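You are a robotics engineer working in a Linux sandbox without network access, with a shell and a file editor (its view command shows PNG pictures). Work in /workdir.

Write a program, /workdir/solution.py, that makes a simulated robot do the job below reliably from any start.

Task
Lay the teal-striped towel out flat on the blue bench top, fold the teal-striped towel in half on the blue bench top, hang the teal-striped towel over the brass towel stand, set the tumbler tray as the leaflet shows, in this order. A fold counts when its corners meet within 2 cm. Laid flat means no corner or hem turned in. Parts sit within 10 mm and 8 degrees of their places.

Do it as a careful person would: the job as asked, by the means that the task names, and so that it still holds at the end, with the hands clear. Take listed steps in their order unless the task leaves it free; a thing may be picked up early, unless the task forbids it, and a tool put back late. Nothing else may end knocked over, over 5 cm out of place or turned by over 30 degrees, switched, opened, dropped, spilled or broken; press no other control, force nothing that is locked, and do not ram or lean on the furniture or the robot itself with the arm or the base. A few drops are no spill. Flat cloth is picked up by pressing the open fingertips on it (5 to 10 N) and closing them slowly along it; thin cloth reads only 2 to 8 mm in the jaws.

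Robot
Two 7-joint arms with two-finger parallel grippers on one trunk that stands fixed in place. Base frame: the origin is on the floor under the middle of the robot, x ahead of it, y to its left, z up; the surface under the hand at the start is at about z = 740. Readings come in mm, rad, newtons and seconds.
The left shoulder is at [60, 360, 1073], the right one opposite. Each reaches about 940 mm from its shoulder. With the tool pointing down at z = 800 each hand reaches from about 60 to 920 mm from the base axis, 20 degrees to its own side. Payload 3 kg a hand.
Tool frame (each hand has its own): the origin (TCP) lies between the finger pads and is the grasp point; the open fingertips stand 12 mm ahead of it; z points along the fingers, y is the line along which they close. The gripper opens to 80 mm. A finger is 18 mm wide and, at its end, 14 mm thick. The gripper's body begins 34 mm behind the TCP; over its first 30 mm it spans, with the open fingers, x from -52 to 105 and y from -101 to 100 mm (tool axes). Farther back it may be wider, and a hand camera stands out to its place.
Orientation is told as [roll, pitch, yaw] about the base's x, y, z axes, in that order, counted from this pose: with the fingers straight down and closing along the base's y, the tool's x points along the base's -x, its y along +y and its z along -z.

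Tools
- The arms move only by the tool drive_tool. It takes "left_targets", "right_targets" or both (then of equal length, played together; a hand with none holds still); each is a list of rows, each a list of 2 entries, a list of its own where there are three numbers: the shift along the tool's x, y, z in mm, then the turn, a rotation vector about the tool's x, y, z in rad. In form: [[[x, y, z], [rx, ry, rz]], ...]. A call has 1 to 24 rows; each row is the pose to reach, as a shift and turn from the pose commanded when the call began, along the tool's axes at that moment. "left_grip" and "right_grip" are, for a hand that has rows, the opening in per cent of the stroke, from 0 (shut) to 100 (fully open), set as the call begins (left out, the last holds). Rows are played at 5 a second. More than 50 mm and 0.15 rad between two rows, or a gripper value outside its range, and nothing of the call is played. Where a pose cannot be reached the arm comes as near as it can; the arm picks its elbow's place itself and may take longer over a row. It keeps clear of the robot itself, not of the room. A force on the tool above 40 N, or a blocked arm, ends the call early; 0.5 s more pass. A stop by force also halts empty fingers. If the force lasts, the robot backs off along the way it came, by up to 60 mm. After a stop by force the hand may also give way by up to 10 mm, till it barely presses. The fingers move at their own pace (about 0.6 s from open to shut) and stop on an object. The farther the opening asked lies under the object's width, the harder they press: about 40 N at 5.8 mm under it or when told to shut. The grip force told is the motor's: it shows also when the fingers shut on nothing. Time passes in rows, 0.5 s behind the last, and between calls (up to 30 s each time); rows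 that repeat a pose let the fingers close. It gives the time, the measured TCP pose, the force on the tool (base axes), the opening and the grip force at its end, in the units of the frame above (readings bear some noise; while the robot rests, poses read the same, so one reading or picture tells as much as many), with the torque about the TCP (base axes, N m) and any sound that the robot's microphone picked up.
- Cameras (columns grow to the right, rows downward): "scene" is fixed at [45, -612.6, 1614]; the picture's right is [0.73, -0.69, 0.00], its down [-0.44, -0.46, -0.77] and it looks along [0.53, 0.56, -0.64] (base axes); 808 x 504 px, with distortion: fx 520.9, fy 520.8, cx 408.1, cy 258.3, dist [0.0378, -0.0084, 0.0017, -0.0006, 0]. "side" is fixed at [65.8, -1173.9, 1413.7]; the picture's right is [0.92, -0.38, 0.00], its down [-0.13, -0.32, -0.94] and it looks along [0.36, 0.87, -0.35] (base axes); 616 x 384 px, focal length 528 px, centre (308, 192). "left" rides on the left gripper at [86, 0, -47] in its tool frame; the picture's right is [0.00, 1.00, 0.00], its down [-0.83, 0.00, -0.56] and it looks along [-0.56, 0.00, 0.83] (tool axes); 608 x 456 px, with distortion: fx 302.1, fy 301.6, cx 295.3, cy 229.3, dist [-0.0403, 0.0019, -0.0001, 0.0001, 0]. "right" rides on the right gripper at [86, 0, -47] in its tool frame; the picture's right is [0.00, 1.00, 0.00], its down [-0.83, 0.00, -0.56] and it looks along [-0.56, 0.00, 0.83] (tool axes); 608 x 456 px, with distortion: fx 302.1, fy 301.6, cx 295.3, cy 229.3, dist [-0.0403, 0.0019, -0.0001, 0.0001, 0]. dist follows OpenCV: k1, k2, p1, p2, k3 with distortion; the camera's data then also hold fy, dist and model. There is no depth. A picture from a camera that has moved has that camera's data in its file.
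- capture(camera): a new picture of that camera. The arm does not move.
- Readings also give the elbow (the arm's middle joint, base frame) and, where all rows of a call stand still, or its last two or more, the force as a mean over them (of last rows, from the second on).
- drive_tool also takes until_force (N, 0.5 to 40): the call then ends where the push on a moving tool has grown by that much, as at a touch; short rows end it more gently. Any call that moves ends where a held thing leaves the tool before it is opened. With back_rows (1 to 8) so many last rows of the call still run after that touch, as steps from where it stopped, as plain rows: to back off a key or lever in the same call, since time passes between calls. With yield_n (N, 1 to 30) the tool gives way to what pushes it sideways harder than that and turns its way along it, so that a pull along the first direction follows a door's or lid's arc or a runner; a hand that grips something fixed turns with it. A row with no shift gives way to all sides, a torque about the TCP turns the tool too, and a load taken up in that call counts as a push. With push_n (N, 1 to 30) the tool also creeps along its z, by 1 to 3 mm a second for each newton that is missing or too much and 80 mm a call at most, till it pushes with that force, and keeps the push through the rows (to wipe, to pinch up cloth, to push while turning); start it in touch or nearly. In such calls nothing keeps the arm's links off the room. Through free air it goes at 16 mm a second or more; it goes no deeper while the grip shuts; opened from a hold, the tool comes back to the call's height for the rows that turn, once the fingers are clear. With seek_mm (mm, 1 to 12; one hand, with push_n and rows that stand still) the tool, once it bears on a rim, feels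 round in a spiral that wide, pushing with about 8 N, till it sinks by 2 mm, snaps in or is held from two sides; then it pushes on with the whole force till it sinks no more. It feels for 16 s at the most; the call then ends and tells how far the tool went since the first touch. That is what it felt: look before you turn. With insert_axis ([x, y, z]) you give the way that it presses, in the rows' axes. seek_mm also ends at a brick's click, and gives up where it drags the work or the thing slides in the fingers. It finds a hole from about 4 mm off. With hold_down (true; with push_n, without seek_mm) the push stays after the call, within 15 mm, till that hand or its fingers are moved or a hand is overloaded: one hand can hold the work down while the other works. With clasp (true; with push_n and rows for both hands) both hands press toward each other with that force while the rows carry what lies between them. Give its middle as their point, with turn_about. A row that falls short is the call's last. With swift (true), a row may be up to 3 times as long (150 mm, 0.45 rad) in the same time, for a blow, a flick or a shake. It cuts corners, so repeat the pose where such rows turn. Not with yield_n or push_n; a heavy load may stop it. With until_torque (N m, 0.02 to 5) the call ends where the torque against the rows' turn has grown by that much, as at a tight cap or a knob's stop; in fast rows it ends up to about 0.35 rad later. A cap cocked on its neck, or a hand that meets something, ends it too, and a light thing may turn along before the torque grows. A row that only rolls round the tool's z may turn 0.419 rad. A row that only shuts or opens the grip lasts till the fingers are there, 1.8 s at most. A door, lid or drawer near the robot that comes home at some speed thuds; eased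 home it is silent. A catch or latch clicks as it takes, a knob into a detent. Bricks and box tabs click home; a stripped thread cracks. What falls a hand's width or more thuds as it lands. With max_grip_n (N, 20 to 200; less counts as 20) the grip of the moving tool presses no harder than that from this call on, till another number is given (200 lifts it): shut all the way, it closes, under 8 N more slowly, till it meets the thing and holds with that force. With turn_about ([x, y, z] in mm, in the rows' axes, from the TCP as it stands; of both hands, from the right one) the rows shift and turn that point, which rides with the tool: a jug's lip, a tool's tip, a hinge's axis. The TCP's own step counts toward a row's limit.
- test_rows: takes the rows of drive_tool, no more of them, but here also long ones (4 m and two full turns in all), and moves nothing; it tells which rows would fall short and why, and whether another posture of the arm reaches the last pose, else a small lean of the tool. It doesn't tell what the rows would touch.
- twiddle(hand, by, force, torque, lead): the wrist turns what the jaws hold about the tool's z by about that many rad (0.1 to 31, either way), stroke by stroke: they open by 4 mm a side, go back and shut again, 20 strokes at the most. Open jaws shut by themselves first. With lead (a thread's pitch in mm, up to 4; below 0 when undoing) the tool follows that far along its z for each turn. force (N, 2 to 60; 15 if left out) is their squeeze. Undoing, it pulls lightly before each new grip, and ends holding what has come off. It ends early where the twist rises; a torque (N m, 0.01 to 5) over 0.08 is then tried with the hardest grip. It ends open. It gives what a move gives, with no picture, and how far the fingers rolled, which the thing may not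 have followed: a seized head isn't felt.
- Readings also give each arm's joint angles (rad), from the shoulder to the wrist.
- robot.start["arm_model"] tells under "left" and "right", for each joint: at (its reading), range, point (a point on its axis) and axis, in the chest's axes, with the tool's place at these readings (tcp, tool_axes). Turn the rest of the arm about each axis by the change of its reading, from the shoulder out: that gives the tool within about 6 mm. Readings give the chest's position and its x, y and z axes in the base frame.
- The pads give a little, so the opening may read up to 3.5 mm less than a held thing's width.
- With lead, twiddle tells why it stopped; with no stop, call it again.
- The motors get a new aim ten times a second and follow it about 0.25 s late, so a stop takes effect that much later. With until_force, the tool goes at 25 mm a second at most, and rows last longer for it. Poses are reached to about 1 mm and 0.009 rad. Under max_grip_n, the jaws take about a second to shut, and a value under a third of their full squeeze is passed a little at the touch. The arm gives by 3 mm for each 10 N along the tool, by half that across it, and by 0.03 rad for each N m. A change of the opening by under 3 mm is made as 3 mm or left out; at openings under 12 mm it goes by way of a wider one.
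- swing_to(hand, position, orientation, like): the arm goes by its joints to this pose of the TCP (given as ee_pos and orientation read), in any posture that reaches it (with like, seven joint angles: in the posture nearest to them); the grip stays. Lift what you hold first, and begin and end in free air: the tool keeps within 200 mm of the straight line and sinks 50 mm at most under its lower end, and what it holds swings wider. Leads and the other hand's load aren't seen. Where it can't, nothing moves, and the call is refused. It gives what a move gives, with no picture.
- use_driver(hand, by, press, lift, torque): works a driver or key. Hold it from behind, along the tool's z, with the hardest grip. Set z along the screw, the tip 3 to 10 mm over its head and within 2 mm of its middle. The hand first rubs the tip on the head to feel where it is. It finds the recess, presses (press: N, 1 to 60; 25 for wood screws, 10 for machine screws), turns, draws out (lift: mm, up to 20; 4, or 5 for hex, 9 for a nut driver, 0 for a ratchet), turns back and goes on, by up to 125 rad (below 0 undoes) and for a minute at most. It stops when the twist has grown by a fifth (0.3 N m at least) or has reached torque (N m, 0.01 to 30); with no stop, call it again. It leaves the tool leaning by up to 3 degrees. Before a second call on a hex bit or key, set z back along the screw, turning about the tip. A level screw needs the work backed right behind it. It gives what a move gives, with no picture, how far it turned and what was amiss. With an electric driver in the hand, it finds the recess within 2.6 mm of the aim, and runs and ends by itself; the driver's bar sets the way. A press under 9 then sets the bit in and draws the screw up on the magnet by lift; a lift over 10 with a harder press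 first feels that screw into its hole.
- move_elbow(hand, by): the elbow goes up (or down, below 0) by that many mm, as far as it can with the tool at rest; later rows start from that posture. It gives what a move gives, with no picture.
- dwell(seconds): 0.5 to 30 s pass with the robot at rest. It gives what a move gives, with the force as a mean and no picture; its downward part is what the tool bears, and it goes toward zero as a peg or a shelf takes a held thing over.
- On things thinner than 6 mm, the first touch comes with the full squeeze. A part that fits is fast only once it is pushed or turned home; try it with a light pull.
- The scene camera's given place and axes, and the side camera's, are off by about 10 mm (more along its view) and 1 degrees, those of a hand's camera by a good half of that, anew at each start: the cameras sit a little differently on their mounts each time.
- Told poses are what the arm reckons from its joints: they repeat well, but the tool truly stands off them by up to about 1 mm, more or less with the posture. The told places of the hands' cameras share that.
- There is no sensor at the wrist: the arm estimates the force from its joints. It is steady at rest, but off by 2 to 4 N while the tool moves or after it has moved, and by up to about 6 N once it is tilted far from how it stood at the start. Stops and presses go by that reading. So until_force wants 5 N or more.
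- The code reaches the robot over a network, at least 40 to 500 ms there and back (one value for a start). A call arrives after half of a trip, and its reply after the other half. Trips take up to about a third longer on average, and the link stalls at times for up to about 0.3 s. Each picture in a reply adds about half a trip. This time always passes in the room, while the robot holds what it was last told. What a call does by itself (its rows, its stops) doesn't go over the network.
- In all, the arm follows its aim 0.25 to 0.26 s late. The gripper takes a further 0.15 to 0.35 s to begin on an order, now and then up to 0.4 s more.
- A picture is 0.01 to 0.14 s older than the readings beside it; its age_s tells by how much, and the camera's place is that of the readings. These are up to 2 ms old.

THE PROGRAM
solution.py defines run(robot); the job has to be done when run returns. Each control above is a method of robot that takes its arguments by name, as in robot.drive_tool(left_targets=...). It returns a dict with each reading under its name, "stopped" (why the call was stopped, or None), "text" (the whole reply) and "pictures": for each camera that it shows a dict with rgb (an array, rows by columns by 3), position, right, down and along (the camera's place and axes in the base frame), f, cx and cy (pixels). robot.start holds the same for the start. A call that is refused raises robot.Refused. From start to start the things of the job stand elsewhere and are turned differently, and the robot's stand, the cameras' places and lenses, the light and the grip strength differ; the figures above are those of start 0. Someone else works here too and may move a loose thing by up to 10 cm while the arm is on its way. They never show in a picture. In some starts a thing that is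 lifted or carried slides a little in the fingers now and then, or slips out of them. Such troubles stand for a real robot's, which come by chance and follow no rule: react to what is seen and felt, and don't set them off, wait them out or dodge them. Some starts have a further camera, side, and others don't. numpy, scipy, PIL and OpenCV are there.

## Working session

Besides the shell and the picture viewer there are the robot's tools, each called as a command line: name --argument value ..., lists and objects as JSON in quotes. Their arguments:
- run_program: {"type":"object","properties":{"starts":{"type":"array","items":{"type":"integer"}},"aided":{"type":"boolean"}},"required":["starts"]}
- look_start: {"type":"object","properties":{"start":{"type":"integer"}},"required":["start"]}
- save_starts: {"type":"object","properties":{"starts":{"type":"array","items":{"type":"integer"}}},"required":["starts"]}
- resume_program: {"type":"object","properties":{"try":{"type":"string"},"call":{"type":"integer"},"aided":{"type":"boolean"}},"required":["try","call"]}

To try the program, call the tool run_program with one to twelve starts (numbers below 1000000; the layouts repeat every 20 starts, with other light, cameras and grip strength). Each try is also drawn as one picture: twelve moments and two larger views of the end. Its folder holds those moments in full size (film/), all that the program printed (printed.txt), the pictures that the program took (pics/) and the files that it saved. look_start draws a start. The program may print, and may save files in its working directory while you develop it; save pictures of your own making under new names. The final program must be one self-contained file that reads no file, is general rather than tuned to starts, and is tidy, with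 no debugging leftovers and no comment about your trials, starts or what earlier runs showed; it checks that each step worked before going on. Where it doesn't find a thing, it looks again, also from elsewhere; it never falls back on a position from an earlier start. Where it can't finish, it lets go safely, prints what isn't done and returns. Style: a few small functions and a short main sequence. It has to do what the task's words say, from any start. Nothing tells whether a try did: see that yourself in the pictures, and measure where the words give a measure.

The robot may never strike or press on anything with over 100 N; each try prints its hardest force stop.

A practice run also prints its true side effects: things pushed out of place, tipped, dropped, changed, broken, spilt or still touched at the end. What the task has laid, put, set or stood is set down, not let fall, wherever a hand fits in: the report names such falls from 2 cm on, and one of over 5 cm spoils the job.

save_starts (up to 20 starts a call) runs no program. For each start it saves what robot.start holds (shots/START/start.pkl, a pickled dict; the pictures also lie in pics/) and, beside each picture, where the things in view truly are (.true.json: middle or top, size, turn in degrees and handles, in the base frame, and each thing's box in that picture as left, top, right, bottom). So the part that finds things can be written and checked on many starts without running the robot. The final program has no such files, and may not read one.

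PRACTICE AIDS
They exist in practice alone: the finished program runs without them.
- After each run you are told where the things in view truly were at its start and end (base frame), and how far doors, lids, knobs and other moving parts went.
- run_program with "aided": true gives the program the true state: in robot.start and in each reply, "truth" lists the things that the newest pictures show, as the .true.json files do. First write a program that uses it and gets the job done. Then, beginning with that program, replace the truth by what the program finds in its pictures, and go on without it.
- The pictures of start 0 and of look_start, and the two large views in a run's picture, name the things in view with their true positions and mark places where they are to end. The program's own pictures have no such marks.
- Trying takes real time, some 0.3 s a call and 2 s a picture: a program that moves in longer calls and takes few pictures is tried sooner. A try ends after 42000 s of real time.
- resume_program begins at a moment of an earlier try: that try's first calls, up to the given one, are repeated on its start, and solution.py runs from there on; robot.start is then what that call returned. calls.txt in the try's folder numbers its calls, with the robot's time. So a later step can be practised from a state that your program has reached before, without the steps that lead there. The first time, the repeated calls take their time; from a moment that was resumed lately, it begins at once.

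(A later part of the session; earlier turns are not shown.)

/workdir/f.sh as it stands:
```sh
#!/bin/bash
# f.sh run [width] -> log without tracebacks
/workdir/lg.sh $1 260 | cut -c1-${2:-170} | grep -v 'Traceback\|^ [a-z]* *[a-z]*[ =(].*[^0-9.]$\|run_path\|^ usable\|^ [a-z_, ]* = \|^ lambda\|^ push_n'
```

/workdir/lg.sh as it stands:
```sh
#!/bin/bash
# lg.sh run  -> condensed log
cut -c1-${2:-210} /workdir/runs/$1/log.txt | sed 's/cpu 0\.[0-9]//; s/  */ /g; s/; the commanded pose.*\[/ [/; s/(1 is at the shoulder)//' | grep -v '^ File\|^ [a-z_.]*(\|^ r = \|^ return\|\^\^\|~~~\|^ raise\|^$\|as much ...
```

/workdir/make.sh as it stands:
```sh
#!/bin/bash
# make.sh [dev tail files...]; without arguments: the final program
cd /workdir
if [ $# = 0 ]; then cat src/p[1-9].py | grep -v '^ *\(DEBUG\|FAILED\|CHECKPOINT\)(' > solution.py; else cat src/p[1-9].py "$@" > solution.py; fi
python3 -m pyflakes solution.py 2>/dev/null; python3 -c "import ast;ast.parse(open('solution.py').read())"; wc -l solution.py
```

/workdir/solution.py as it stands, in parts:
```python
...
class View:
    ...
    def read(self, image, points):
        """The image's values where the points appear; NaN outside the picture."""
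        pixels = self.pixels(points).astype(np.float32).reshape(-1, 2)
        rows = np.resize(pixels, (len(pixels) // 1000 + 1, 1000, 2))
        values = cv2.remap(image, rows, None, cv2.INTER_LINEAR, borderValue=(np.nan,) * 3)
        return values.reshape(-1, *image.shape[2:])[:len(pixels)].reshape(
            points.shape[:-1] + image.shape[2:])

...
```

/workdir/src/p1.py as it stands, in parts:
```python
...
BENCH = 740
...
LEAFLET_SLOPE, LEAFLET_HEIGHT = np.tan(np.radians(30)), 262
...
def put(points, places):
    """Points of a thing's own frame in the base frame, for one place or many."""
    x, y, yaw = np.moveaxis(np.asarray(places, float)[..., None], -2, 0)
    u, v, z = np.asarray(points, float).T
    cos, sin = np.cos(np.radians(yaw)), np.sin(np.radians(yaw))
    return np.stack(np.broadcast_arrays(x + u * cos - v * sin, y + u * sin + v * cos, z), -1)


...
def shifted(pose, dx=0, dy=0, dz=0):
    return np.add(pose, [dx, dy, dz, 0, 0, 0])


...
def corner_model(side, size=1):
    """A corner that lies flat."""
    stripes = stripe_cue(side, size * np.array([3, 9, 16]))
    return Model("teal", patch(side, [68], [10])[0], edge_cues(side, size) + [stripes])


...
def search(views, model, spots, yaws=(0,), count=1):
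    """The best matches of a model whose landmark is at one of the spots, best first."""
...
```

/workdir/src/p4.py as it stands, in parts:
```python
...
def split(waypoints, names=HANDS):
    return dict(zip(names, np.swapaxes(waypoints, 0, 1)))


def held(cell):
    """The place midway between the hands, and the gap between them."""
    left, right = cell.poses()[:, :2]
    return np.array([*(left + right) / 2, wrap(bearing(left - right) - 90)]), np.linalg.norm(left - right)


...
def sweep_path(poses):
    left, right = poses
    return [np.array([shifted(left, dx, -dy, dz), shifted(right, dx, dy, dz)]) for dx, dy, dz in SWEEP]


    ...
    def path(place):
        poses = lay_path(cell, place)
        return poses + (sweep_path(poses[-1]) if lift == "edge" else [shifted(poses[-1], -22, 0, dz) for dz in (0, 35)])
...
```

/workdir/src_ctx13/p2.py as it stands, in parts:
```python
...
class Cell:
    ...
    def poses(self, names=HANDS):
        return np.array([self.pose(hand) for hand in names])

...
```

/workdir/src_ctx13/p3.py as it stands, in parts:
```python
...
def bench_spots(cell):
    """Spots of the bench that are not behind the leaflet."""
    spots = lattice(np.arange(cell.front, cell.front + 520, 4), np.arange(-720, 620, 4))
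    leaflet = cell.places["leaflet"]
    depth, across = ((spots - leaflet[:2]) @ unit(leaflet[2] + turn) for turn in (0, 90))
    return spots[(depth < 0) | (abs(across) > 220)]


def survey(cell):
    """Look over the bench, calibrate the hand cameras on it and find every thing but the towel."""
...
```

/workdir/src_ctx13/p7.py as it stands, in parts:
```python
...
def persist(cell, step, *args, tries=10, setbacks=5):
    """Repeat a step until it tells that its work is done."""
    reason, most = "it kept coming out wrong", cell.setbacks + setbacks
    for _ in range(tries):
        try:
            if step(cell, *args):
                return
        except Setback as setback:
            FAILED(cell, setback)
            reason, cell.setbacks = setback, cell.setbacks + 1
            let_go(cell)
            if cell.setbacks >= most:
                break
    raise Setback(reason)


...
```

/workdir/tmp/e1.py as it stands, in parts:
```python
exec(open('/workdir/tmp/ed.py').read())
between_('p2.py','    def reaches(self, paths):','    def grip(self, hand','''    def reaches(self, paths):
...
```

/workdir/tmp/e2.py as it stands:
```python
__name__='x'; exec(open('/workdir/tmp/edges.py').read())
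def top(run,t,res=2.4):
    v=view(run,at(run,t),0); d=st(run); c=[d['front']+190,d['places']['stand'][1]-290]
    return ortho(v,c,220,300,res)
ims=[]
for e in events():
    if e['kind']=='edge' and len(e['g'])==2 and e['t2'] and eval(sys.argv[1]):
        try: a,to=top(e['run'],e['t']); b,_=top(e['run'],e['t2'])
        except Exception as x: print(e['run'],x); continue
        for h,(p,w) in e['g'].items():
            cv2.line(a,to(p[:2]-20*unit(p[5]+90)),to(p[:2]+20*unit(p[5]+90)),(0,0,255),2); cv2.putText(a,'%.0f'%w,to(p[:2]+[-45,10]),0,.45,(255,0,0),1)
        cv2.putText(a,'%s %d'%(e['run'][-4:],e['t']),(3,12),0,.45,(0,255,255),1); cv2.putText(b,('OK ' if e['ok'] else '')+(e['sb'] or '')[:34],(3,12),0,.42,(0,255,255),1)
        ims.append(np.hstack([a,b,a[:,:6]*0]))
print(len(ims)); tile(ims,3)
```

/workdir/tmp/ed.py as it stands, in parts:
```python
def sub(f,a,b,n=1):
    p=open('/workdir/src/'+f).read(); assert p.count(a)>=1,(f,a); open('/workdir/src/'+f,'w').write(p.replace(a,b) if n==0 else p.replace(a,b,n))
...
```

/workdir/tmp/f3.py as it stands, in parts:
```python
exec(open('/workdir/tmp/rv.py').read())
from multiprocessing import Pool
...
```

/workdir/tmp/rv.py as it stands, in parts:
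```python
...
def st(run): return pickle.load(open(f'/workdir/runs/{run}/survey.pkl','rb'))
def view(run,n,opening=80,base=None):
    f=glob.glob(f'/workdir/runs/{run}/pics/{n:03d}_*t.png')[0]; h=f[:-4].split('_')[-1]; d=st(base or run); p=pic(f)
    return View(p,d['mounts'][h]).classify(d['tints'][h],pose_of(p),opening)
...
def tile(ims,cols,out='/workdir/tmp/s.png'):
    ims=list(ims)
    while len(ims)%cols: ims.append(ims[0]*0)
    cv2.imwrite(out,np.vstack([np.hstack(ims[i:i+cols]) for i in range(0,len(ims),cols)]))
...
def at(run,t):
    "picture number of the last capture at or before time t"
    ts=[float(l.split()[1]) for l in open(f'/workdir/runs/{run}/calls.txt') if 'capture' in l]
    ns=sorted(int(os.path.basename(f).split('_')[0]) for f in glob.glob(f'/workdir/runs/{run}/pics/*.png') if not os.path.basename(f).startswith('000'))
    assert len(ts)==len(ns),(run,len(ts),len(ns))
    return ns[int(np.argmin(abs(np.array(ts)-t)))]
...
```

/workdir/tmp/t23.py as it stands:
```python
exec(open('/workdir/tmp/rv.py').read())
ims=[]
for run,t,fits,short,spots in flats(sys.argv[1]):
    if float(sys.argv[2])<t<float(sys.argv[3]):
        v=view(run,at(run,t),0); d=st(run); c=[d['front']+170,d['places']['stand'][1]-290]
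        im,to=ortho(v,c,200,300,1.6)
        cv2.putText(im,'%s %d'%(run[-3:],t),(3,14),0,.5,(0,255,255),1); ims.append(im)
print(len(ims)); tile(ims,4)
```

```bash
cd /workdir && cat > tmp/sl.py <<'E'
import glob,re,numpy as np
allw=[]
for f in sorted(glob.glob('runs/09[6]*/log.txt')+glob.glob('runs/10[4-9]*/log.txt')+glob.glob('runs/1[1-9]*/log.txt')):
    w={}; n=0
    for l in open(f):
        m=re.match(r'\[ *([\d.]+)\] pinch (left|right) +L \[(.*?)\] ([\d.]+) R \[(.*?)\] ([\d.]+)',l)
        if m: n+=1; w[m[2]]=(m[1],m[3] if m[2]=='left' else m[5],m[4] if m[2]=='left' else m[6]); allw.append(float(w[m[2]][2]))
        m=re.match(r'\[ *([\d.]+)\] SETBACK stopped in row (\d+) \((\w+) hand\): the held.*one (.*)',l)
        if m: print(f.split('/')[1],m[1],'row',m[2],m[3],'pinch#',n,w.get(m[3]) if 'glass' not in m[4] and 'mat' not in m[4] else '',m[4][-32:])
print(np.histogram(allw,[0,2.5,3,3.5,4,5,6,8,10,20]))
E
python3 tmp/sl.py;  python3 tmp/e2.py "e['run'][:3]=='106' and not e['ok']"
```

```text
096_start1001 885.9 row 3 right pinch# 17  glass_step>pick_up>move
096_start1008 211.8 row 3 right pinch# 6 ('210.7', ' 355. -152.  756.    0.   -0.  101.', '7.4') _step>lay_anew>spread>carry>move
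096_start1008 341.5 row 7 right pinch# 9 ('330.8', ' 365. -121.  756.   -0.    0.  115.', '8.6') _step>lay_anew>spread>carry>move
096_start1009 603.0 row 6 right pinch# 14 ('596.3', '502.  53. 757.  -0.  10. 108.', '9.0') _step>lay_anew>spread>carry>move
096_start1011 70.1 row 12 left pinch# 2 ('33.2', ' 323.  274.  758.   -0.   20. -101.', '3.9') _step>lay_anew>spread>carry>move
104_start1025 232.7 row 6 left pinch# 7 ('215.3', '474. 156. 758.   0.  20. -86.', '8.4') _step>lay_anew>spread>carry>move
104_start1031 592.9 row 8 right pinch# 16 ('584.4', '496. -42. 758.  -0.  30.  83.', '4.0') _step>lay_anew>spread>carry>move
104_start1034 385.3 row 4 left pinch# 10 ('368.0', ' 446.  320.  758.    0.   30. -142.', '5.9') _step>lay_anew>spread>carry>move
105_start1103 889.7 row 3 right pinch# 16  glass_step>pick_up>move
105_start1116 95.5 row 21 right pinch# 2 ('79.2', '344. -23. 756.  -0.  -0.  56.', '3.0') _step>lay_anew>spread>carry>move
105_start1117 326.3 row 1 right pinch# 6  glass_step>set_down>go>move
105_start1119 573.6 row 3 right pinch# 15 ('572.4', ' 491. -210.  758.    0.   30.   80.', '5.0') _step>lay_anew>spread>carry>move
105_start1119 884.5 row 3 right pinch# 19  glass_step>pick_up>move
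106_start1032 191.3 row 4 right pinch# 5 ('189.8', '573.   2. 757.  -0.  10. 155.', '7.8') _step>lay_anew>spread>carry>move
106_start1032 373.7 row 3 right pinch# 11 ('372.4', '558. -53. 758.  -0.  30. 104.', '2.8') _step>lay_anew>spread>carry>move
106_start1120 86.5 row 3 right pinch# 2 ('74.9', '379. -62. 756.   0.  -0.  84.', '5.4') al>take_lowest_corner>trail>move
106_start1120 632.9 row 3 left pinch# 13 ('618.6', '554. 318. 758.   0.  19. -88.', '7.6') _step>lay_anew>spread>carry>move
106_start1126 50.9 row 3 left pinch# 1 ('48.1', '329.  82. 755.   0.  -1. -59.', '6.2') al>take_lowest_corner>trail>move
106_start1127 49.3 row 9 left pinch# 1 ('43.0', '468. 145. 756.   0.  -0. -56.', '3.3') al>take_lowest_corner>trail>move
106_start1133 46.0 row 3 left pinch# 1 ('43.3', '430. 200. 755.   0.  -0. -40.', '6.9') al>take_lowest_corner>trail>move
106_start1133 151.0 row 3 left pinch# 4 ('149.7', '536. 250. 758.   0.   0. -91.', '2.2') _step>lay_anew>spread>carry>move
106_start1135 42.0 row 2 left pinch# 1 ('39.6', '485. 127. 755.   0.  -1. -71.', '6.5') al>take_lowest_corner>trail>move
(array([  5,  13,  20,  29, 139,  56,  98,  50,  44]), array([ 0. ,  2.5,  3. ,  3.5,  4. ,  5. ,  6. ,  8. , 10. , 20. ]))
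8
```

View /workdir/tmp/s.png

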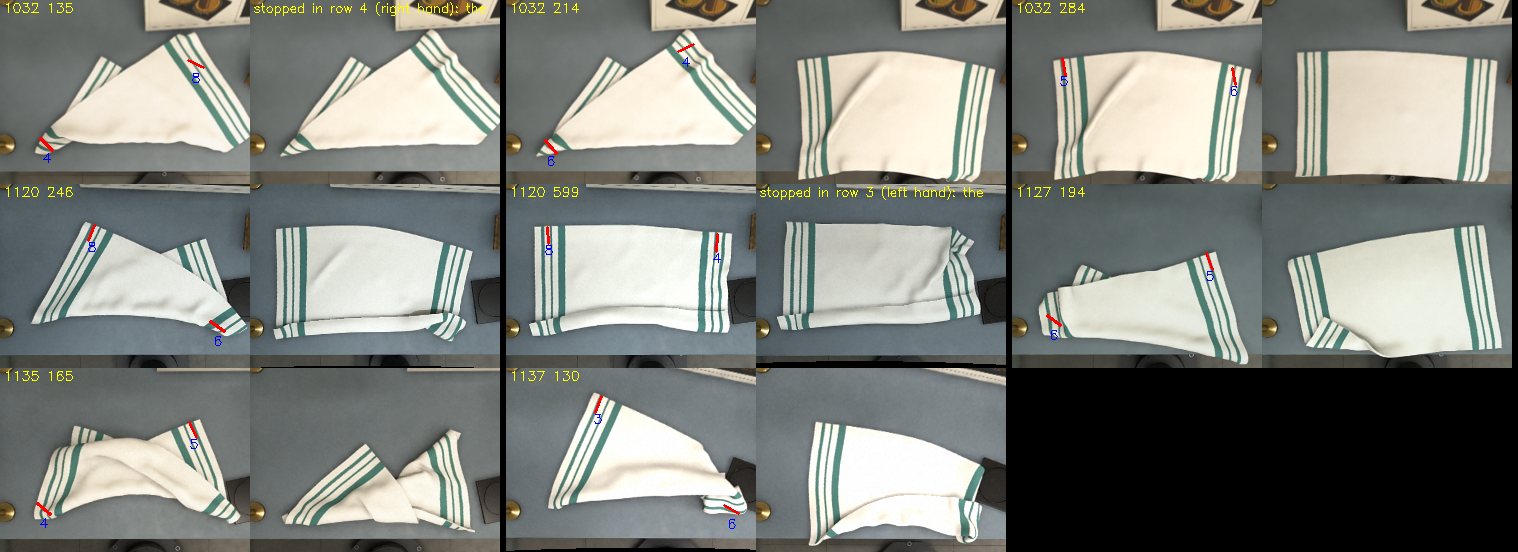

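```bash
cd /workdir && python3 tmp/t23.py 106_start1120 240 700; ./f.sh 106_start1120 150 | grep "flat \[\|SETBACK\|plan_flat\|blunt\|smooth\|untuck\|pinch\|spread" | cut -c1-130 | sed -n '12,$p'
```

```text
12
[246.2] flat [0.8, 0.38, 0.91, 0.92] [328. 330. 330. 168.] [366. 318. 383. 207. 562. 206. 523. -64.]
[246.2] plan_flat edge [466. 118. 0.] L [ 449. 81. 1136. 0. 16. 0.] 0.0 R [ 420. -448. 1122. 0. 0. 33.] 79.9 
[266.1] pinch left L [ 560. 200. 756. 0. 0. -112.] 7.6 R [ 420. -448. 1122. 0. 0. 33.] 79.9 
[303.8] pinch right L [ 560. 200. 757. 0. 0. -112.] 3.2 R [ 335. -102. 760. -0. 30. 145.] 6.2 
[318.7] spread L [364. 323. 772. 0. 38. -90.] 3.0 R [366. -84. 771. -1. -0. 90.] 4.6 
[333.5] flat [0.81, 0.47, 0.9, 0.92] [ 41. 148. 75. 148.] [327. 342. 394. -68. 551. 338. 502. -93.]
[333.5] plan_flat edge [466. 118. 0.] L [ 471. 120. 1137. 0. 16. 0.] 0.0 R [ 420. -449. 1121. -0. 0. 33.] 79.4 
[349.7] pinch left L [550. 324. 758. 0. 20. -83.] 3.8 R [ 420. -449. 1121. -0. 0. 33.] 79.4 
[366.6] pinch right L [550. 324. 758. 0. 20. -83.] 3.8 R [504. -88. 756. -0. -0. 75.] 5.7 
[380.7] spread L [363. 335. 772. 1. 45. -90.] 3.5 R [ 363. -100. 772. 0. -0. 90.] 3.0 
[395.1] flat [0.95, 0.88, 0.9, 0.9] [23. 23. 23. 23.] [302. 328. 346. -98. 535. 364. 580. -84.]
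[395.1] blunt [2. 1. 7. 5.]
[408.4] smooth left L [303. 274. 844. -1. 30. -65.] 0.0 R [ 423. -450. 1119. 0. 0. 32.] 79.9 
[413.5] flat [0.94, 0.86, 0.91, 0.9] [21. 21. 21. 21.] [ 286. 322. 346. -100. 519. 365. 582. -80.]
[413.5] blunt [2. 3. 7. 4.]
[427.2] smooth left L [304. 266. 844. -0. 30. -65.] 0.0 R [ 420. -450. 1120. 0. -0. 32.] 79.9 
[432.3] flat [0.94, 0.85, 0.91, 0.9] [20. 22. 20. 22.] [ 284. 318. 346. -100. 518. 365. 582. -80.]
[432.3] blunt [3. 2. 6. 5.]
[445.8] smooth left L [560. 314. 844. 0. 30. -65.] 0.0 R [ 420. -450. 1120. 0. -0. 32.] 79.9 
[451.1] flat [0.95, 0.86, 0.89, 0.9] [18. 22. 18. 22.] [ 297. 329. 346. -100. 534. 366. 582. -79.]
[451.1] blunt [3. 3. 4. 4.]
[464.9] smooth left L [303. 275. 844. -0. 30. -65.] 0.0 R [ 420. -450. 1120. 0. -0. 32.] 79.9 
[470.0] flat [0.94, 0.85, 0.91, 0.9] [19. 22. 19. 22.] [ 284. 325. 347. -101. 519. 368. 582. -78.]
[470.0] blunt [3. 2. 6. 5.]
[482.9] smooth left L [303. 269. 844. 0. 30. -65.] 0.0 R [ 420. -450. 1120. 0. -0. 32.] 79.9 
[488.1] flat [0.94, 0.85, 0.91, 0.89] [19. 22. 19. 22.] [ 283. 322. 347. -100. 518. 367. 582. -78.]
[488.1] blunt [3. 3. 4. 4.]
[501.7] smooth left L [561. 317. 844. -0. 30. -65.] 0.0 R [ 419. -450. 1120. -0. 0. 32.] 79.9 
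[507.1] flat [0.95, 0.86, 0.9, 0.91] [18. 22. 18. 22.] [ 299. 333. 347. -101. 536. 369. 582. -77.]
[507.1] plan_flat edge [466. 118. 0.] L [ 435. 126. 1136. 0. 16. 0.] 0.0 R [ 420. -450. 1120. -0. -0. 32.] 79.9 
[523.0] pinch left L [535. 349. 759. 0. 30. -87.] 5.7 R [ 420. -450. 1120. -0. -0. 32.] 79.9 
[544.0] pinch right L [536. 348. 760. 0. 30. -87.] 4.6 R [584. -59. 759. 0. 10. 6.] 6.2 
[560.8] spread L [363. 322. 773. -0. 38. -90.] 3.2 R [365. -83. 772. -1. 0. 90.] 3.8 
[575.5] flat [0.79, 0.66, 0.91, 0.9] [36. 64. 39. 64.] [ 334. 337. 340. -93. 556. 326. 532. -114.]
[575.5] blunt [10. 19. 5. 3.]
[594.6] untuck L [ 471. 118. 1136. 0. 16. 0.] 0.0 R [385. -31. 853. -0. 0. 65.] 0.0 
[599.7] flat [0.79, 0.96, 0.91, 0.86] [34. 59. 34. 59.] [ 333. 338. 341. -98. 556. 333. 540. -105.]
[599.7] blunt [9. 7. 4. 3.]
[599.7] plan_flat edge [466. 118. 0.] L [ 444. 114. 1136. 0. 16. 0.] 0.0 R [ 420. -449. 1122. 0. 0. 32.] 79.9 
[618.6] pinch left L [554. 318. 758. 0. 19. -88.] 7.6 R [ 420. -449. 1122. -0. 0. 32.] 79.9 
[631.4] pinch right L [554. 318. 758. 0. 19. -88.] 7.3 R [535. -87. 758. 0. 30. 85.] 3.8 
[632.9] SETBACK stopped in row 3 (left hand): the held thing left the tool; the commanded pose is now the measured one flat_step>l
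[658.9] flat [0.76, 0.95, 0.71, 0.62] [ 51. 107. 43. 107.] [347. 341. 382. -99. 566. 330. 532. -78.]
[658.9] plan_flat edge [466. 118. 0.] L [ 374. 119. 1126. 0. 2. -0.] 0.0 R [ 422. -449. 1120. 0. 0. 33.] 79.7 
[695.9] pinch left L [355. 304. 761. -0. 30. -82.] 8.4 R [ 421. -449. 1120. 0. 0. 33.] 79.7 
```

View /workdir/tmp/s.png

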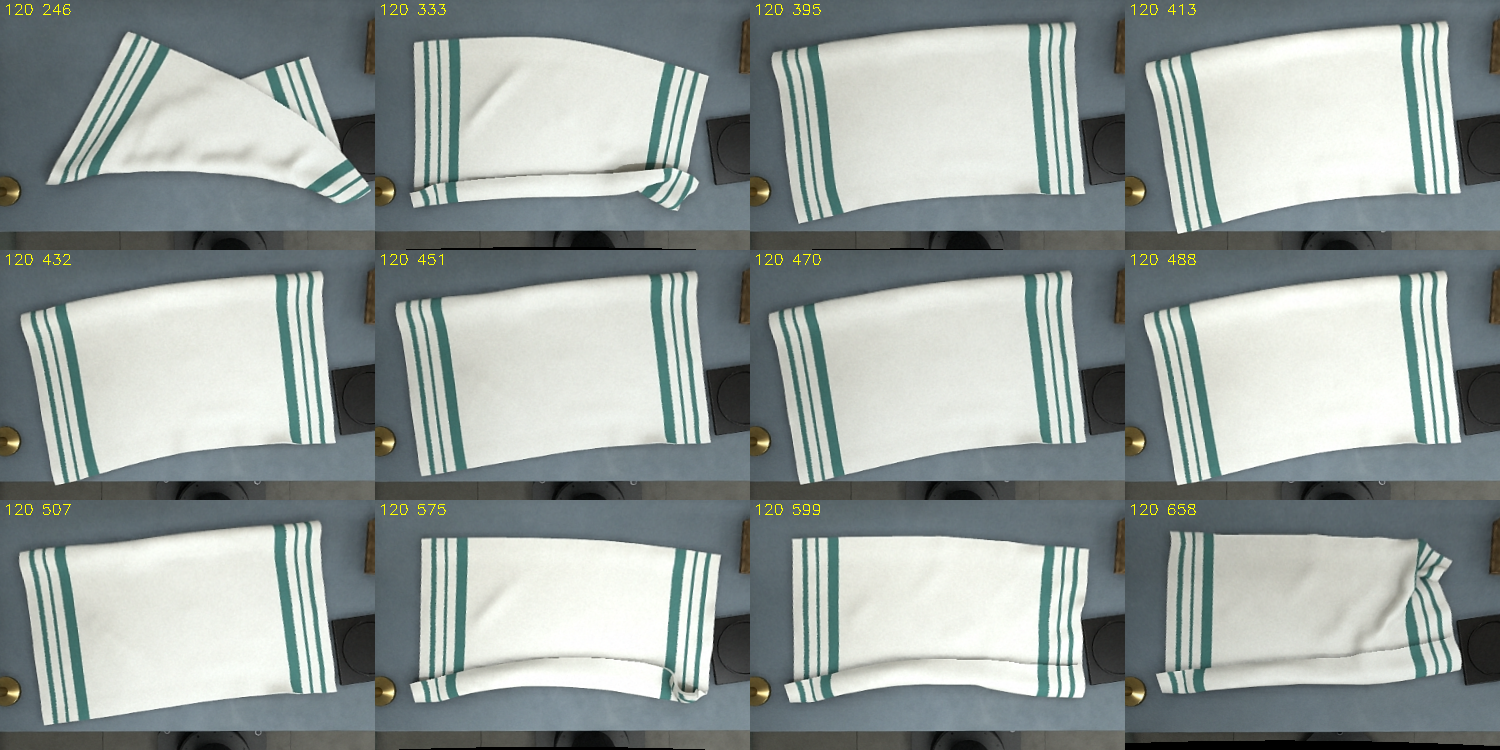

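```bash
cd /workdir && python3 - <<'E'
exec(open('/workdir/tmp/ed.py').read())
sub('p7.py','        except Setback as setback:','        except (Setback, cell.robot.Refused) as setback:')
E
./make.sh && awk 'length>118{print FILENAME":"NR": "length": "$0}' solution.py; grep -n "DEBUG\|FAILED\|CHECKPOINT\|print(\|open(" solution.py; python3 - <<'E'
import ast,re
src=open('/workdir/solution.py').read(); t=ast.parse(src)
names=[n.name for n in ast.walk(t) if isinstance(n,(ast.FunctionDef,ast.ClassDef))]+[x.id for n in t.body if isinstance(n,ast.Assign) for tg in n.targets for x in ast.walk(tg) if isinstance(x,ast.Name)]
print([n for n in names if len(re.findall(r'\b'+n+r'\b',src))<2])
print(sorted(((n.end_lineno-n.lineno+1,n.name) for n in ast.walk(t) if isinstance(n,ast.FunctionDef)),reverse=True)[:8], len(names))
E
```

```text
1726 solution.py
solution.py:1008: 120:         return poses + (sweep_path(poses[-1]) if lift == "edge" else [shifted(poses[-1], -22, 0, dz) for dz in (0, 35)])
solution.py:1135: 119:         for place, fit in search([view], corner_model(side, 2.2), bench_spots(cell), ahead + np.arange(-54, 55, 6), 2):
1723:        print("The job is done.")
1726:        print("Not done: %s (%s)." % ("; ".join(to_do), reason))
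['run', 'FAR_LEFT']
[(29, 'classify'), (24, 'survey'), (24, 'calibrate'), (22, 'move_fallen_mat'), (20, 'move'), (20, 'glass_step'), (19, 'mat_step'), (18, 'touch_up')] 244
```

```bash
cd /workdir && python3 - <<'E'
exec(open('/workdir/tmp/ed.py').read())
sub('p4.py','''        return poses + (sweep_path(poses[-1]) if lift == "edge" else [shifted(poses[-1], -22, 0, dz) for dz in (0, 35)])
''','''        let_go = [shifted(poses[-1], -22, 0, dz) for dz in (0, 35)]
        return poses + (sweep_path(poses[-1]) if lift == "edge" else let_go)
'''.replace('let_go','away'))
sub('p4.py','''        for place, fit in search([view], corner_model(side, 2.2), bench_spots(cell), ahead + np.arange(-54, 55, 6), 2):
''','''        yaws = ahead + np.arange(-54, 55, 6)
        for place, fit in search([view], corner_model(side, 2.2), bench_spots(cell), yaws, 2):
''')
E
./make.sh; cat > tmp/lf.py <<'E'
exec(open('/workdir/tmp/rv.py').read())
seen={}
for f in sorted(glob.glob('/workdir/runs/*/survey.pkl'))[::-1]:
    run=f.split('/')[-2]; n=int(run.split('start')[1])
    if len(seen.setdefault(n%20,[]))<2 and n not in [k for k,_ in seen[n%20]] and len(glob.glob(f'/workdir/runs/{run}/pics/*'))>20: seen[n%20].append((n,run))
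ims=[]
for L in sorted(seen):
  for n,run in seen[L]:
    d=st(run); fs=sorted(glob.glob(f'/workdir/runs/{run}/pics/*t.png')); ns=[int(os.path.basename(f)[:3]) for f in fs if not os.path.basename(f).startswith('000')][:8]
    up,ac=np.meshgrid(np.arange(270,-5,-2.),np.arange(250,-250,-2.),indexing='ij')
    P=put(np.column_stack([up.ravel()*LEAFLET_SLOPE,ac.ravel(),BENCH+up.ravel()]),d['places']['leaflet']).reshape(*up.shape,3)
    best=max((view(run,k) for k in ns),key=lambda v:(~np.isnan(v.read(v.maps['cloth'],P))).sum())
    im=np.ascontiguousarray(np.nan_to_num(best.read(best.rgb.astype('f4'),P)).astype('u1')[...,::-1]); cv2.putText(im,str(n),(2,12),0,.45,(0,0,255)); ims.append(im)
tile(ims,6)
E
python3 tmp/lf.py
```

```text
1728 solution.py
```

View /workdir/tmp/s.png

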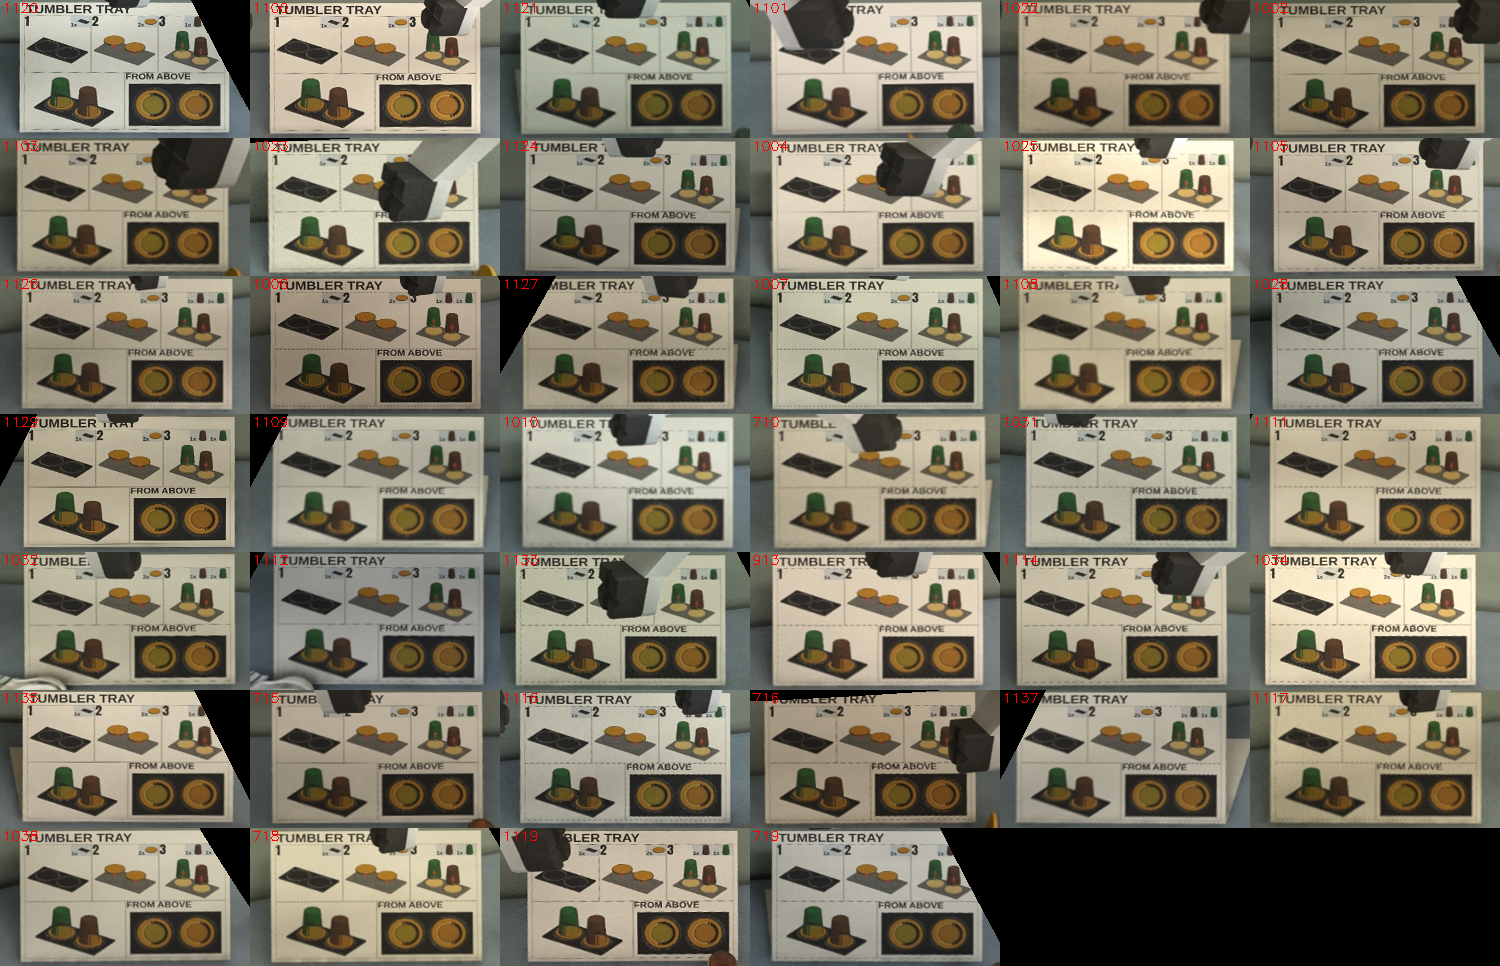

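```bash
cd /workdir && ./make.sh && wc -l solution.py && python3 -c "import ast;ast.parse(open('solution.py').read())" && cat src/p7.py
```

```text
1728 solution.py
1728 solution.py


# -------------------------------------------------------------------- the job

def put_back(cell):
    """After a setback: set down what the right hand still holds, if possible where it stood,
    or note where it fell."""
    if cell.width("right") > 2:
        with suppress(Setback):
            return set_down(cell, [cell.taken_at], 72)
    pose = cell.pose("right")
    cell.note(cell.load, pose[[0, 1, 5]])
    cell.load = None
    if cell.width("right") > 2:
        cell.move({"right": [shifted(pose, dz=BENCH - pose[2])]}, step=5, until_force=6)


def let_go(cell):
    cell.state.update(cell.robot.dwell(seconds=2))  # fingers that have lost their hold shut meanwhile
    with suppress(Setback):
        put_back(cell) if cell.load else lay_down(cell)
    for hand in HANDS:
        if cell.pose(hand)[2] < HOVER - 40 or hand in cell.pinching:
            with suppress(Setback):
                open_and_rise(cell, min(cell.width(hand) + 22, 80), hand)
    cell.pinching.clear()


def persist(cell, step, *args, tries=10, setbacks=5):
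    """Repeat a step until it tells that its work is done."""
    reason, most = "it kept coming out wrong", cell.setbacks + setbacks
    for _ in range(tries):
        try:
            if step(cell, *args):
                return
        except (Setback, cell.robot.Refused) as setback:
            FAILED(cell, setback)
            reason, cell.setbacks = setback, cell.setbacks + 1
            let_go(cell)
            if cell.setbacks >= most:
                break
    raise Setback(reason)


def towel_steps(cell):
    """If a later step spoils the towel's shape, all three begin anew."""
    cell.lower_corners = None
    persist(cell, flat_step, tries=20)
    CHECKPOINT(cell, "flat")
    persist(cell, fold_step, setbacks=3)
    CHECKPOINT(cell, "fold")
    persist(cell, hang_step, tries=3)
    CHECKPOINT(cell, "hang")
    return True


def set_tray(cell):
    """A mat in each ring, the green glass on the left one and the brown glass on the right."""
    for side, filled in ((-1, []), (1, [-1])):
        cell.touch_ups = 0
        persist(cell, mat_step, side, filled, tries=14, setbacks=7)
    cell.bodies["rack"] = put(rack_shape(()), cell.places["rack"])
    with suppress(Setback):                # the brown glass may have to make room first
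        persist(cell, glass_step, "green", 1)
    persist(cell, glass_step, "brown", -1)
    persist(cell, glass_step, "green", 1)


def run(robot):
    cell = Cell(robot)
    to_do = ["lay the towel flat, fold it and hang it", "set the tumbler tray"]
    try:
        persist(cell, survey)
        CHECKPOINT(cell, "survey")
        persist(cell, towel_steps, tries=5, setbacks=40)
        to_do.pop(0)
        cell.park("left")
        set_tray(cell)
        to_do.pop(0)
        if not hangs(cell):
            to_do.append("hang the towel")
            raise Setback("it has slid off the rail")
        print("The job is done.")
    except Setback as reason:
        let_go(cell)
        print("Not done: %s (%s)." % ("; ".join(to_do), reason))
```

run_program --starts '[1200,1201,1202,1203,1204,1205,1206,1207,1208,1209,1210,1211]'

```text
start 1200: the program ran to its end; ended at 409 s after 281 calls; force stops 0; side effects: none; picture: runs/107_start1200/film.png
truly, at the start (base frame, mm): 
truly, at the end (base frame, mm): teal-striped towel middle [516.0, 411.0, 913.0], its own corners [[657.0, 434.0, 858.0], [367.0, 427.0, 871.0], [367.0, 423.0, 854.0], [661.0, 427.0, 848.0]], 13% lying open; blue bench top top [615.0, 20.0, 740.0], turned -90.0 degrees; tumbler tray middle [405.0, -219.0, 744.0], turned -82.0 degrees; round mat middle [410.0, -263.0, 749.0], turned -53.0 degrees; tooth glass middle [399.0, -169.0, 795.0], turned -116.0 degrees; round mat middle [398.0, -173.0, 749.0], turned 115.0 degrees; tooth glass middle [413.0, -264.0, 795.0], turned -64.0 degrees
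The job is done.

start 1201: the program ran to its end; ended at 963 s after 538 calls; force stops 0; side effects: none; picture: runs/107_start1201/film.png
truly, at the start (base frame, mm): 
truly, at the end (base frame, mm): teal-striped towel middle [611.0, 411.0, 913.0], its own corners [[754.0, 432.0, 858.0], [468.0, 430.0, 866.0], [461.0, 424.0, 854.0], [756.0, 424.0, 850.0]], 13% lying open; blue bench top top [715.0, 20.0, 740.0], turned -90.0 degrees; tumbler tray middle [479.0, -163.0, 744.0], turned 85.0 degrees; round mat middle [475.0, -213.0, 749.0], turned 114.0 degrees; tooth glass middle [484.0, -116.0, 795.0], turned -70.0 degrees; round mat middle [484.0, -119.0, 749.0], turned 115.0 degrees; tooth glass middle [476.0, -208.0, 795.0], turned -68.0 degrees
The job is done.

start 1202: the program ran to its end; ended at 614 s after 430 calls; force stops 0; side effects: none; picture: runs/107_start1202/film.png
truly, at the start (base frame, mm): 
truly, at the end (base frame, mm): teal-striped towel middle [557.0, 361.0, 913.0], its own corners [[703.0, 383.0, 863.0], [411.0, 380.0, 868.0], [412.0, 376.0, 849.0], [704.0, 375.0, 854.0]], 14% lying open; blue bench top top [665.0, -30.0, 740.0], turned -90.0 degrees; tumbler tray middle [426.0, -336.0, 744.0], turned 80.0 degrees; round mat middle [415.0, -384.0, 749.0], turned 147.0 degrees; tooth glass middle [433.0, -291.0, 795.0], turned -158.0 degrees; round mat middle [432.0, -289.0, 749.0], turned -55.0 degrees; tooth glass middle [418.0, -382.0, 795.0], turned -51.0 degrees
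The job is done.

start 1203: the program ran to its end; ended at 369 s after 254 calls; force stops 0; side effects: none; picture: runs/107_start1203/film.png
truly, at the start (base frame, mm): teal-striped towel middle [614.0, 87.0, 760.0], its own corners [[484.0, 23.0, 743.0], [598.0, 62.0, 743.0], [721.0, 75.0, 762.0], [536.0, 245.0, 744.0]], 33% lying open; blue bench top top [815.0, 20.0, 740.0], turned -90.0 degrees; tumbler tray middle [548.0, -314.0, 744.0], turned 85.0 degrees; round mat middle [838.0, -199.0, 784.0], turned -18.0 degrees; tooth glass middle [678.0, -288.0, 783.0], turned -87.0 degrees; round mat middle [824.0, -241.0, 784.0], turned -18.0 degrees; tooth glass middle [719.0, -385.0, 783.0], turned -122.0 degrees
truly, at the end (base frame, mm): teal-striped towel middle [696.0, 410.0, 913.0], its own corners [[842.0, 434.0, 863.0], [550.0, 429.0, 874.0], [552.0, 424.0, 851.0], [842.0, 428.0, 853.0]], 13% lying open; blue bench top top [815.0, 20.0, 740.0], turned -90.0 degrees; tumbler tray middle [548.0, -314.0, 744.0], turned 85.0 degrees; round mat middle [544.0, -361.0, 749.0], turned 117.0 degrees; tooth glass middle [554.0, -264.0, 795.0], turned -102.0 degrees; round mat middle [552.0, -266.0, 749.0], turned 117.0 degrees; tooth glass middle [544.0, -358.0, 795.0], turned -123.0 degrees
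The job is done.

start 1204: the program ran to its end; ended at 417 s after 296 calls; force stops 0; side effects: none; picture: runs/107_start1204/film.png
truly, at the start (base frame, mm): 
truly, at the end (base frame, mm): teal-striped towel middle [563.0, 461.0, 913.0], its own corners [[706.0, 482.0, 860.0], [414.0, 479.0, 870.0], [416.0, 476.0, 855.0], [710.0, 475.0, 850.0]], 13% lying open; blue bench top top [665.0, 70.0, 740.0], turned -90.0 degrees; tumbler tray middle [430.0, -276.0, 744.0], turned 83.0 degrees; round mat middle [423.0, -325.0, 749.0], turned 114.0 degrees; tooth glass middle [436.0, -229.0, 795.0], turned -73.0 degrees; round mat middle [435.0, -232.0, 749.0], turned 114.0 degrees; tooth glass middle [425.0, -324.0, 795.0], turned -117.0 degrees
The job is done.

start 1205: the program ran to its end; ended at 513 s after 296 calls; force stops 0; side effects: none; picture: runs/107_start1205/film.png
truly, at the start (base frame, mm): 
truly, at the end (base frame, mm): teal-striped towel middle [456.0, 260.0, 913.0], its own corners [[607.0, 281.0, 876.0], [318.0, 276.0, 870.0], [311.0, 273.0, 851.0], [603.0, 283.0, 861.0]], 13% lying open; blue bench top top [565.0, -130.0, 740.0], turned -90.0 degrees; tumbler tray middle [319.0, -377.0, 744.0], turned -95.0 degrees; round mat middle [315.0, -424.0, 749.0], turned 147.0 degrees; tooth glass middle [327.0, -329.0, 795.0], turned -65.0 degrees; round mat middle [323.0, -331.0, 749.0], turned 102.0 degrees; tooth glass middle [321.0, -429.0, 795.0], turned 176.0 degrees; coaster rack middle [451.0, -353.0, 757.0], turned -59.0 degrees
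The job is done.

start 1206: the program ran to its end; ended at 479 s after 282 calls; force stops 0; side effects: none; picture: runs/107_start1206/film.png
truly, at the start (base frame, mm): 
truly, at the end (base frame, mm): teal-striped towel middle [466.0, 261.0, 912.0], its own corners [[612.0, 285.0, 855.0], [319.0, 278.0, 854.0], [320.0, 273.0, 844.0], [613.0, 281.0, 848.0]], 12% lying open; blue bench top top [565.0, -130.0, 740.0], turned -90.0 degrees; tumbler tray middle [331.0, -588.0, 744.0], turned 69.0 degrees; round mat middle [314.0, -633.0, 749.0], turned 115.0 degrees; tooth glass middle [349.0, -541.0, 795.0], turned -103.0 degrees; round mat middle [351.0, -544.0, 749.0], turned 116.0 degrees; tooth glass middle [315.0, -630.0, 795.0], turned -69.0 degrees; coaster rack middle [400.0, -347.0, 757.0], turned -107.0 degrees
The job is done.

start 1207: the program ran to its end; ended at 382 s after 252 calls; force stops 0; side effects: none; picture: runs/107_start1207/film.png
truly, at the start (base frame, mm): 
truly, at the end (base frame, mm): teal-striped towel middle [510.0, 361.0, 913.0], its own corners [[654.0, 383.0, 859.0], [364.0, 382.0, 866.0], [362.0, 373.0, 849.0], [656.0, 376.0, 850.0]], 14% lying open; blue bench top top [615.0, -30.0, 740.0], turned -90.0 degrees; tumbler tray middle [391.0, -383.0, 744.0], turned 99.0 degrees; round mat middle [402.0, -428.0, 750.0], turned 119.0 degrees; tooth glass middle [384.0, -336.0, 795.0], turned -96.0 degrees; round mat middle [383.0, -336.0, 749.0], turned -56.0 degrees; tooth glass middle [398.0, -429.0, 796.0], turned -91.0 degrees; coaster rack middle [598.0, -273.0, 757.0], turned -69.0 degrees
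The job is done.

start 1208: the program ran to its end; ended at 368 s after 245 calls; force stops 0; side effects: none; picture: runs/107_start1208/film.png
truly, at the start (base frame, mm): 
truly, at the end (base frame, mm): teal-striped towel middle [462.0, 361.0, 912.0], its own corners [[606.0, 381.0, 856.0], [314.0, 377.0, 859.0], [316.0, 373.0, 847.0], [609.0, 375.0, 847.0]], 13% lying open; blue bench top top [565.0, -30.0, 740.0], turned -90.0 degrees; tumbler tray middle [333.0, -440.0, 744.0], turned -107.0 degrees; round mat middle [320.0, -487.0, 749.0], turned 115.0 degrees; tooth glass middle [347.0, -393.0, 795.0], turned -76.0 degrees; round mat middle [346.0, -397.0, 749.0], turned 100.0 degrees; tooth glass middle [322.0, -483.0, 795.0], turned -122.0 degrees; coaster rack middle [528.0, -285.0, 757.0], turned -121.0 degrees
The job is done.

start 1209: the program ran to its end; ended at 444 s after 277 calls; force stops 0; side effects: none; picture: runs/107_start1209/film.png
truly, at the start (base frame, mm): 
truly, at the end (base frame, mm): teal-striped towel middle [459.0, 461.0, 913.0], its own corners [[604.0, 480.0, 866.0], [318.0, 483.0, 862.0], [316.0, 477.0, 845.0], [607.0, 470.0, 854.0]], 13% lying open; blue bench top top [565.0, 70.0, 740.0], turned -90.0 degrees; tumbler tray middle [301.0, -295.0, 744.0], turned -96.0 degrees; round mat middle [297.0, -344.0, 749.0], turned 117.0 degrees; tooth glass middle [309.0, -247.0, 795.0], turned -73.0 degrees; round mat middle [307.0, -247.0, 749.0], turned -57.0 degrees; tooth glass middle [299.0, -344.0, 795.0], turned -75.0 degrees
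The job is done.

start 1210: the program ran to its end; ended at 373 s after 255 calls; force stops 0; side effects: none; picture: runs/107_start1210/film.png
truly, at the start (base frame, mm): 
truly, at the end (base frame, mm): teal-striped towel middle [464.0, 261.0, 913.0], its own corners [[606.0, 288.0, 861.0], [322.0, 281.0, 864.0], [319.0, 276.0, 848.0], [611.0, 277.0, 854.0]], 13% lying open; blue bench top top [565.0, -130.0, 740.0], turned -90.0 degrees; tumbler tray middle [309.0, -570.0, 744.0], turned 106.0 degrees; round mat middle [323.0, -616.0, 749.0], turned 117.0 degrees; tooth glass middle [295.0, -522.0, 795.0], turned -79.0 degrees; round mat middle [297.0, -526.0, 749.0], turned 117.0 degrees; tooth glass middle [322.0, -611.0, 795.0], turned -47.0 degrees; coaster rack middle [533.0, -372.0, 757.0], turned -83.0 degrees
The job is done.

start 1211: the program ran to its end; ended at 511 s after 340 calls; force stops 1, the hardest at 40 N; side effects: none; picture: runs/107_start1211/film.png
truly, at the start (base frame, mm): 
truly, at the end (base frame, mm): teal-striped towel middle [466.0, 461.0, 913.0], its own corners [[604.0, 480.0, 854.0], [313.0, 476.0, 876.0], [314.0, 473.0, 858.0], [607.0, 471.0, 845.0]], 13% lying open; blue bench top top [565.0, 70.0, 740.0], turned -90.0 degrees; tumbler tray middle [305.0, -230.0, 744.0], turned 88.0 degrees; round mat middle [305.0, -279.0, 749.0], turned 117.0 degrees; tooth glass middle [309.0, -185.0, 795.0], turned -87.0 degrees; round mat middle [306.0, -184.0, 749.0], turned 115.0 degrees; tooth glass middle [304.0, -280.0, 795.0], turned -180.0 degrees
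The job is done.
```

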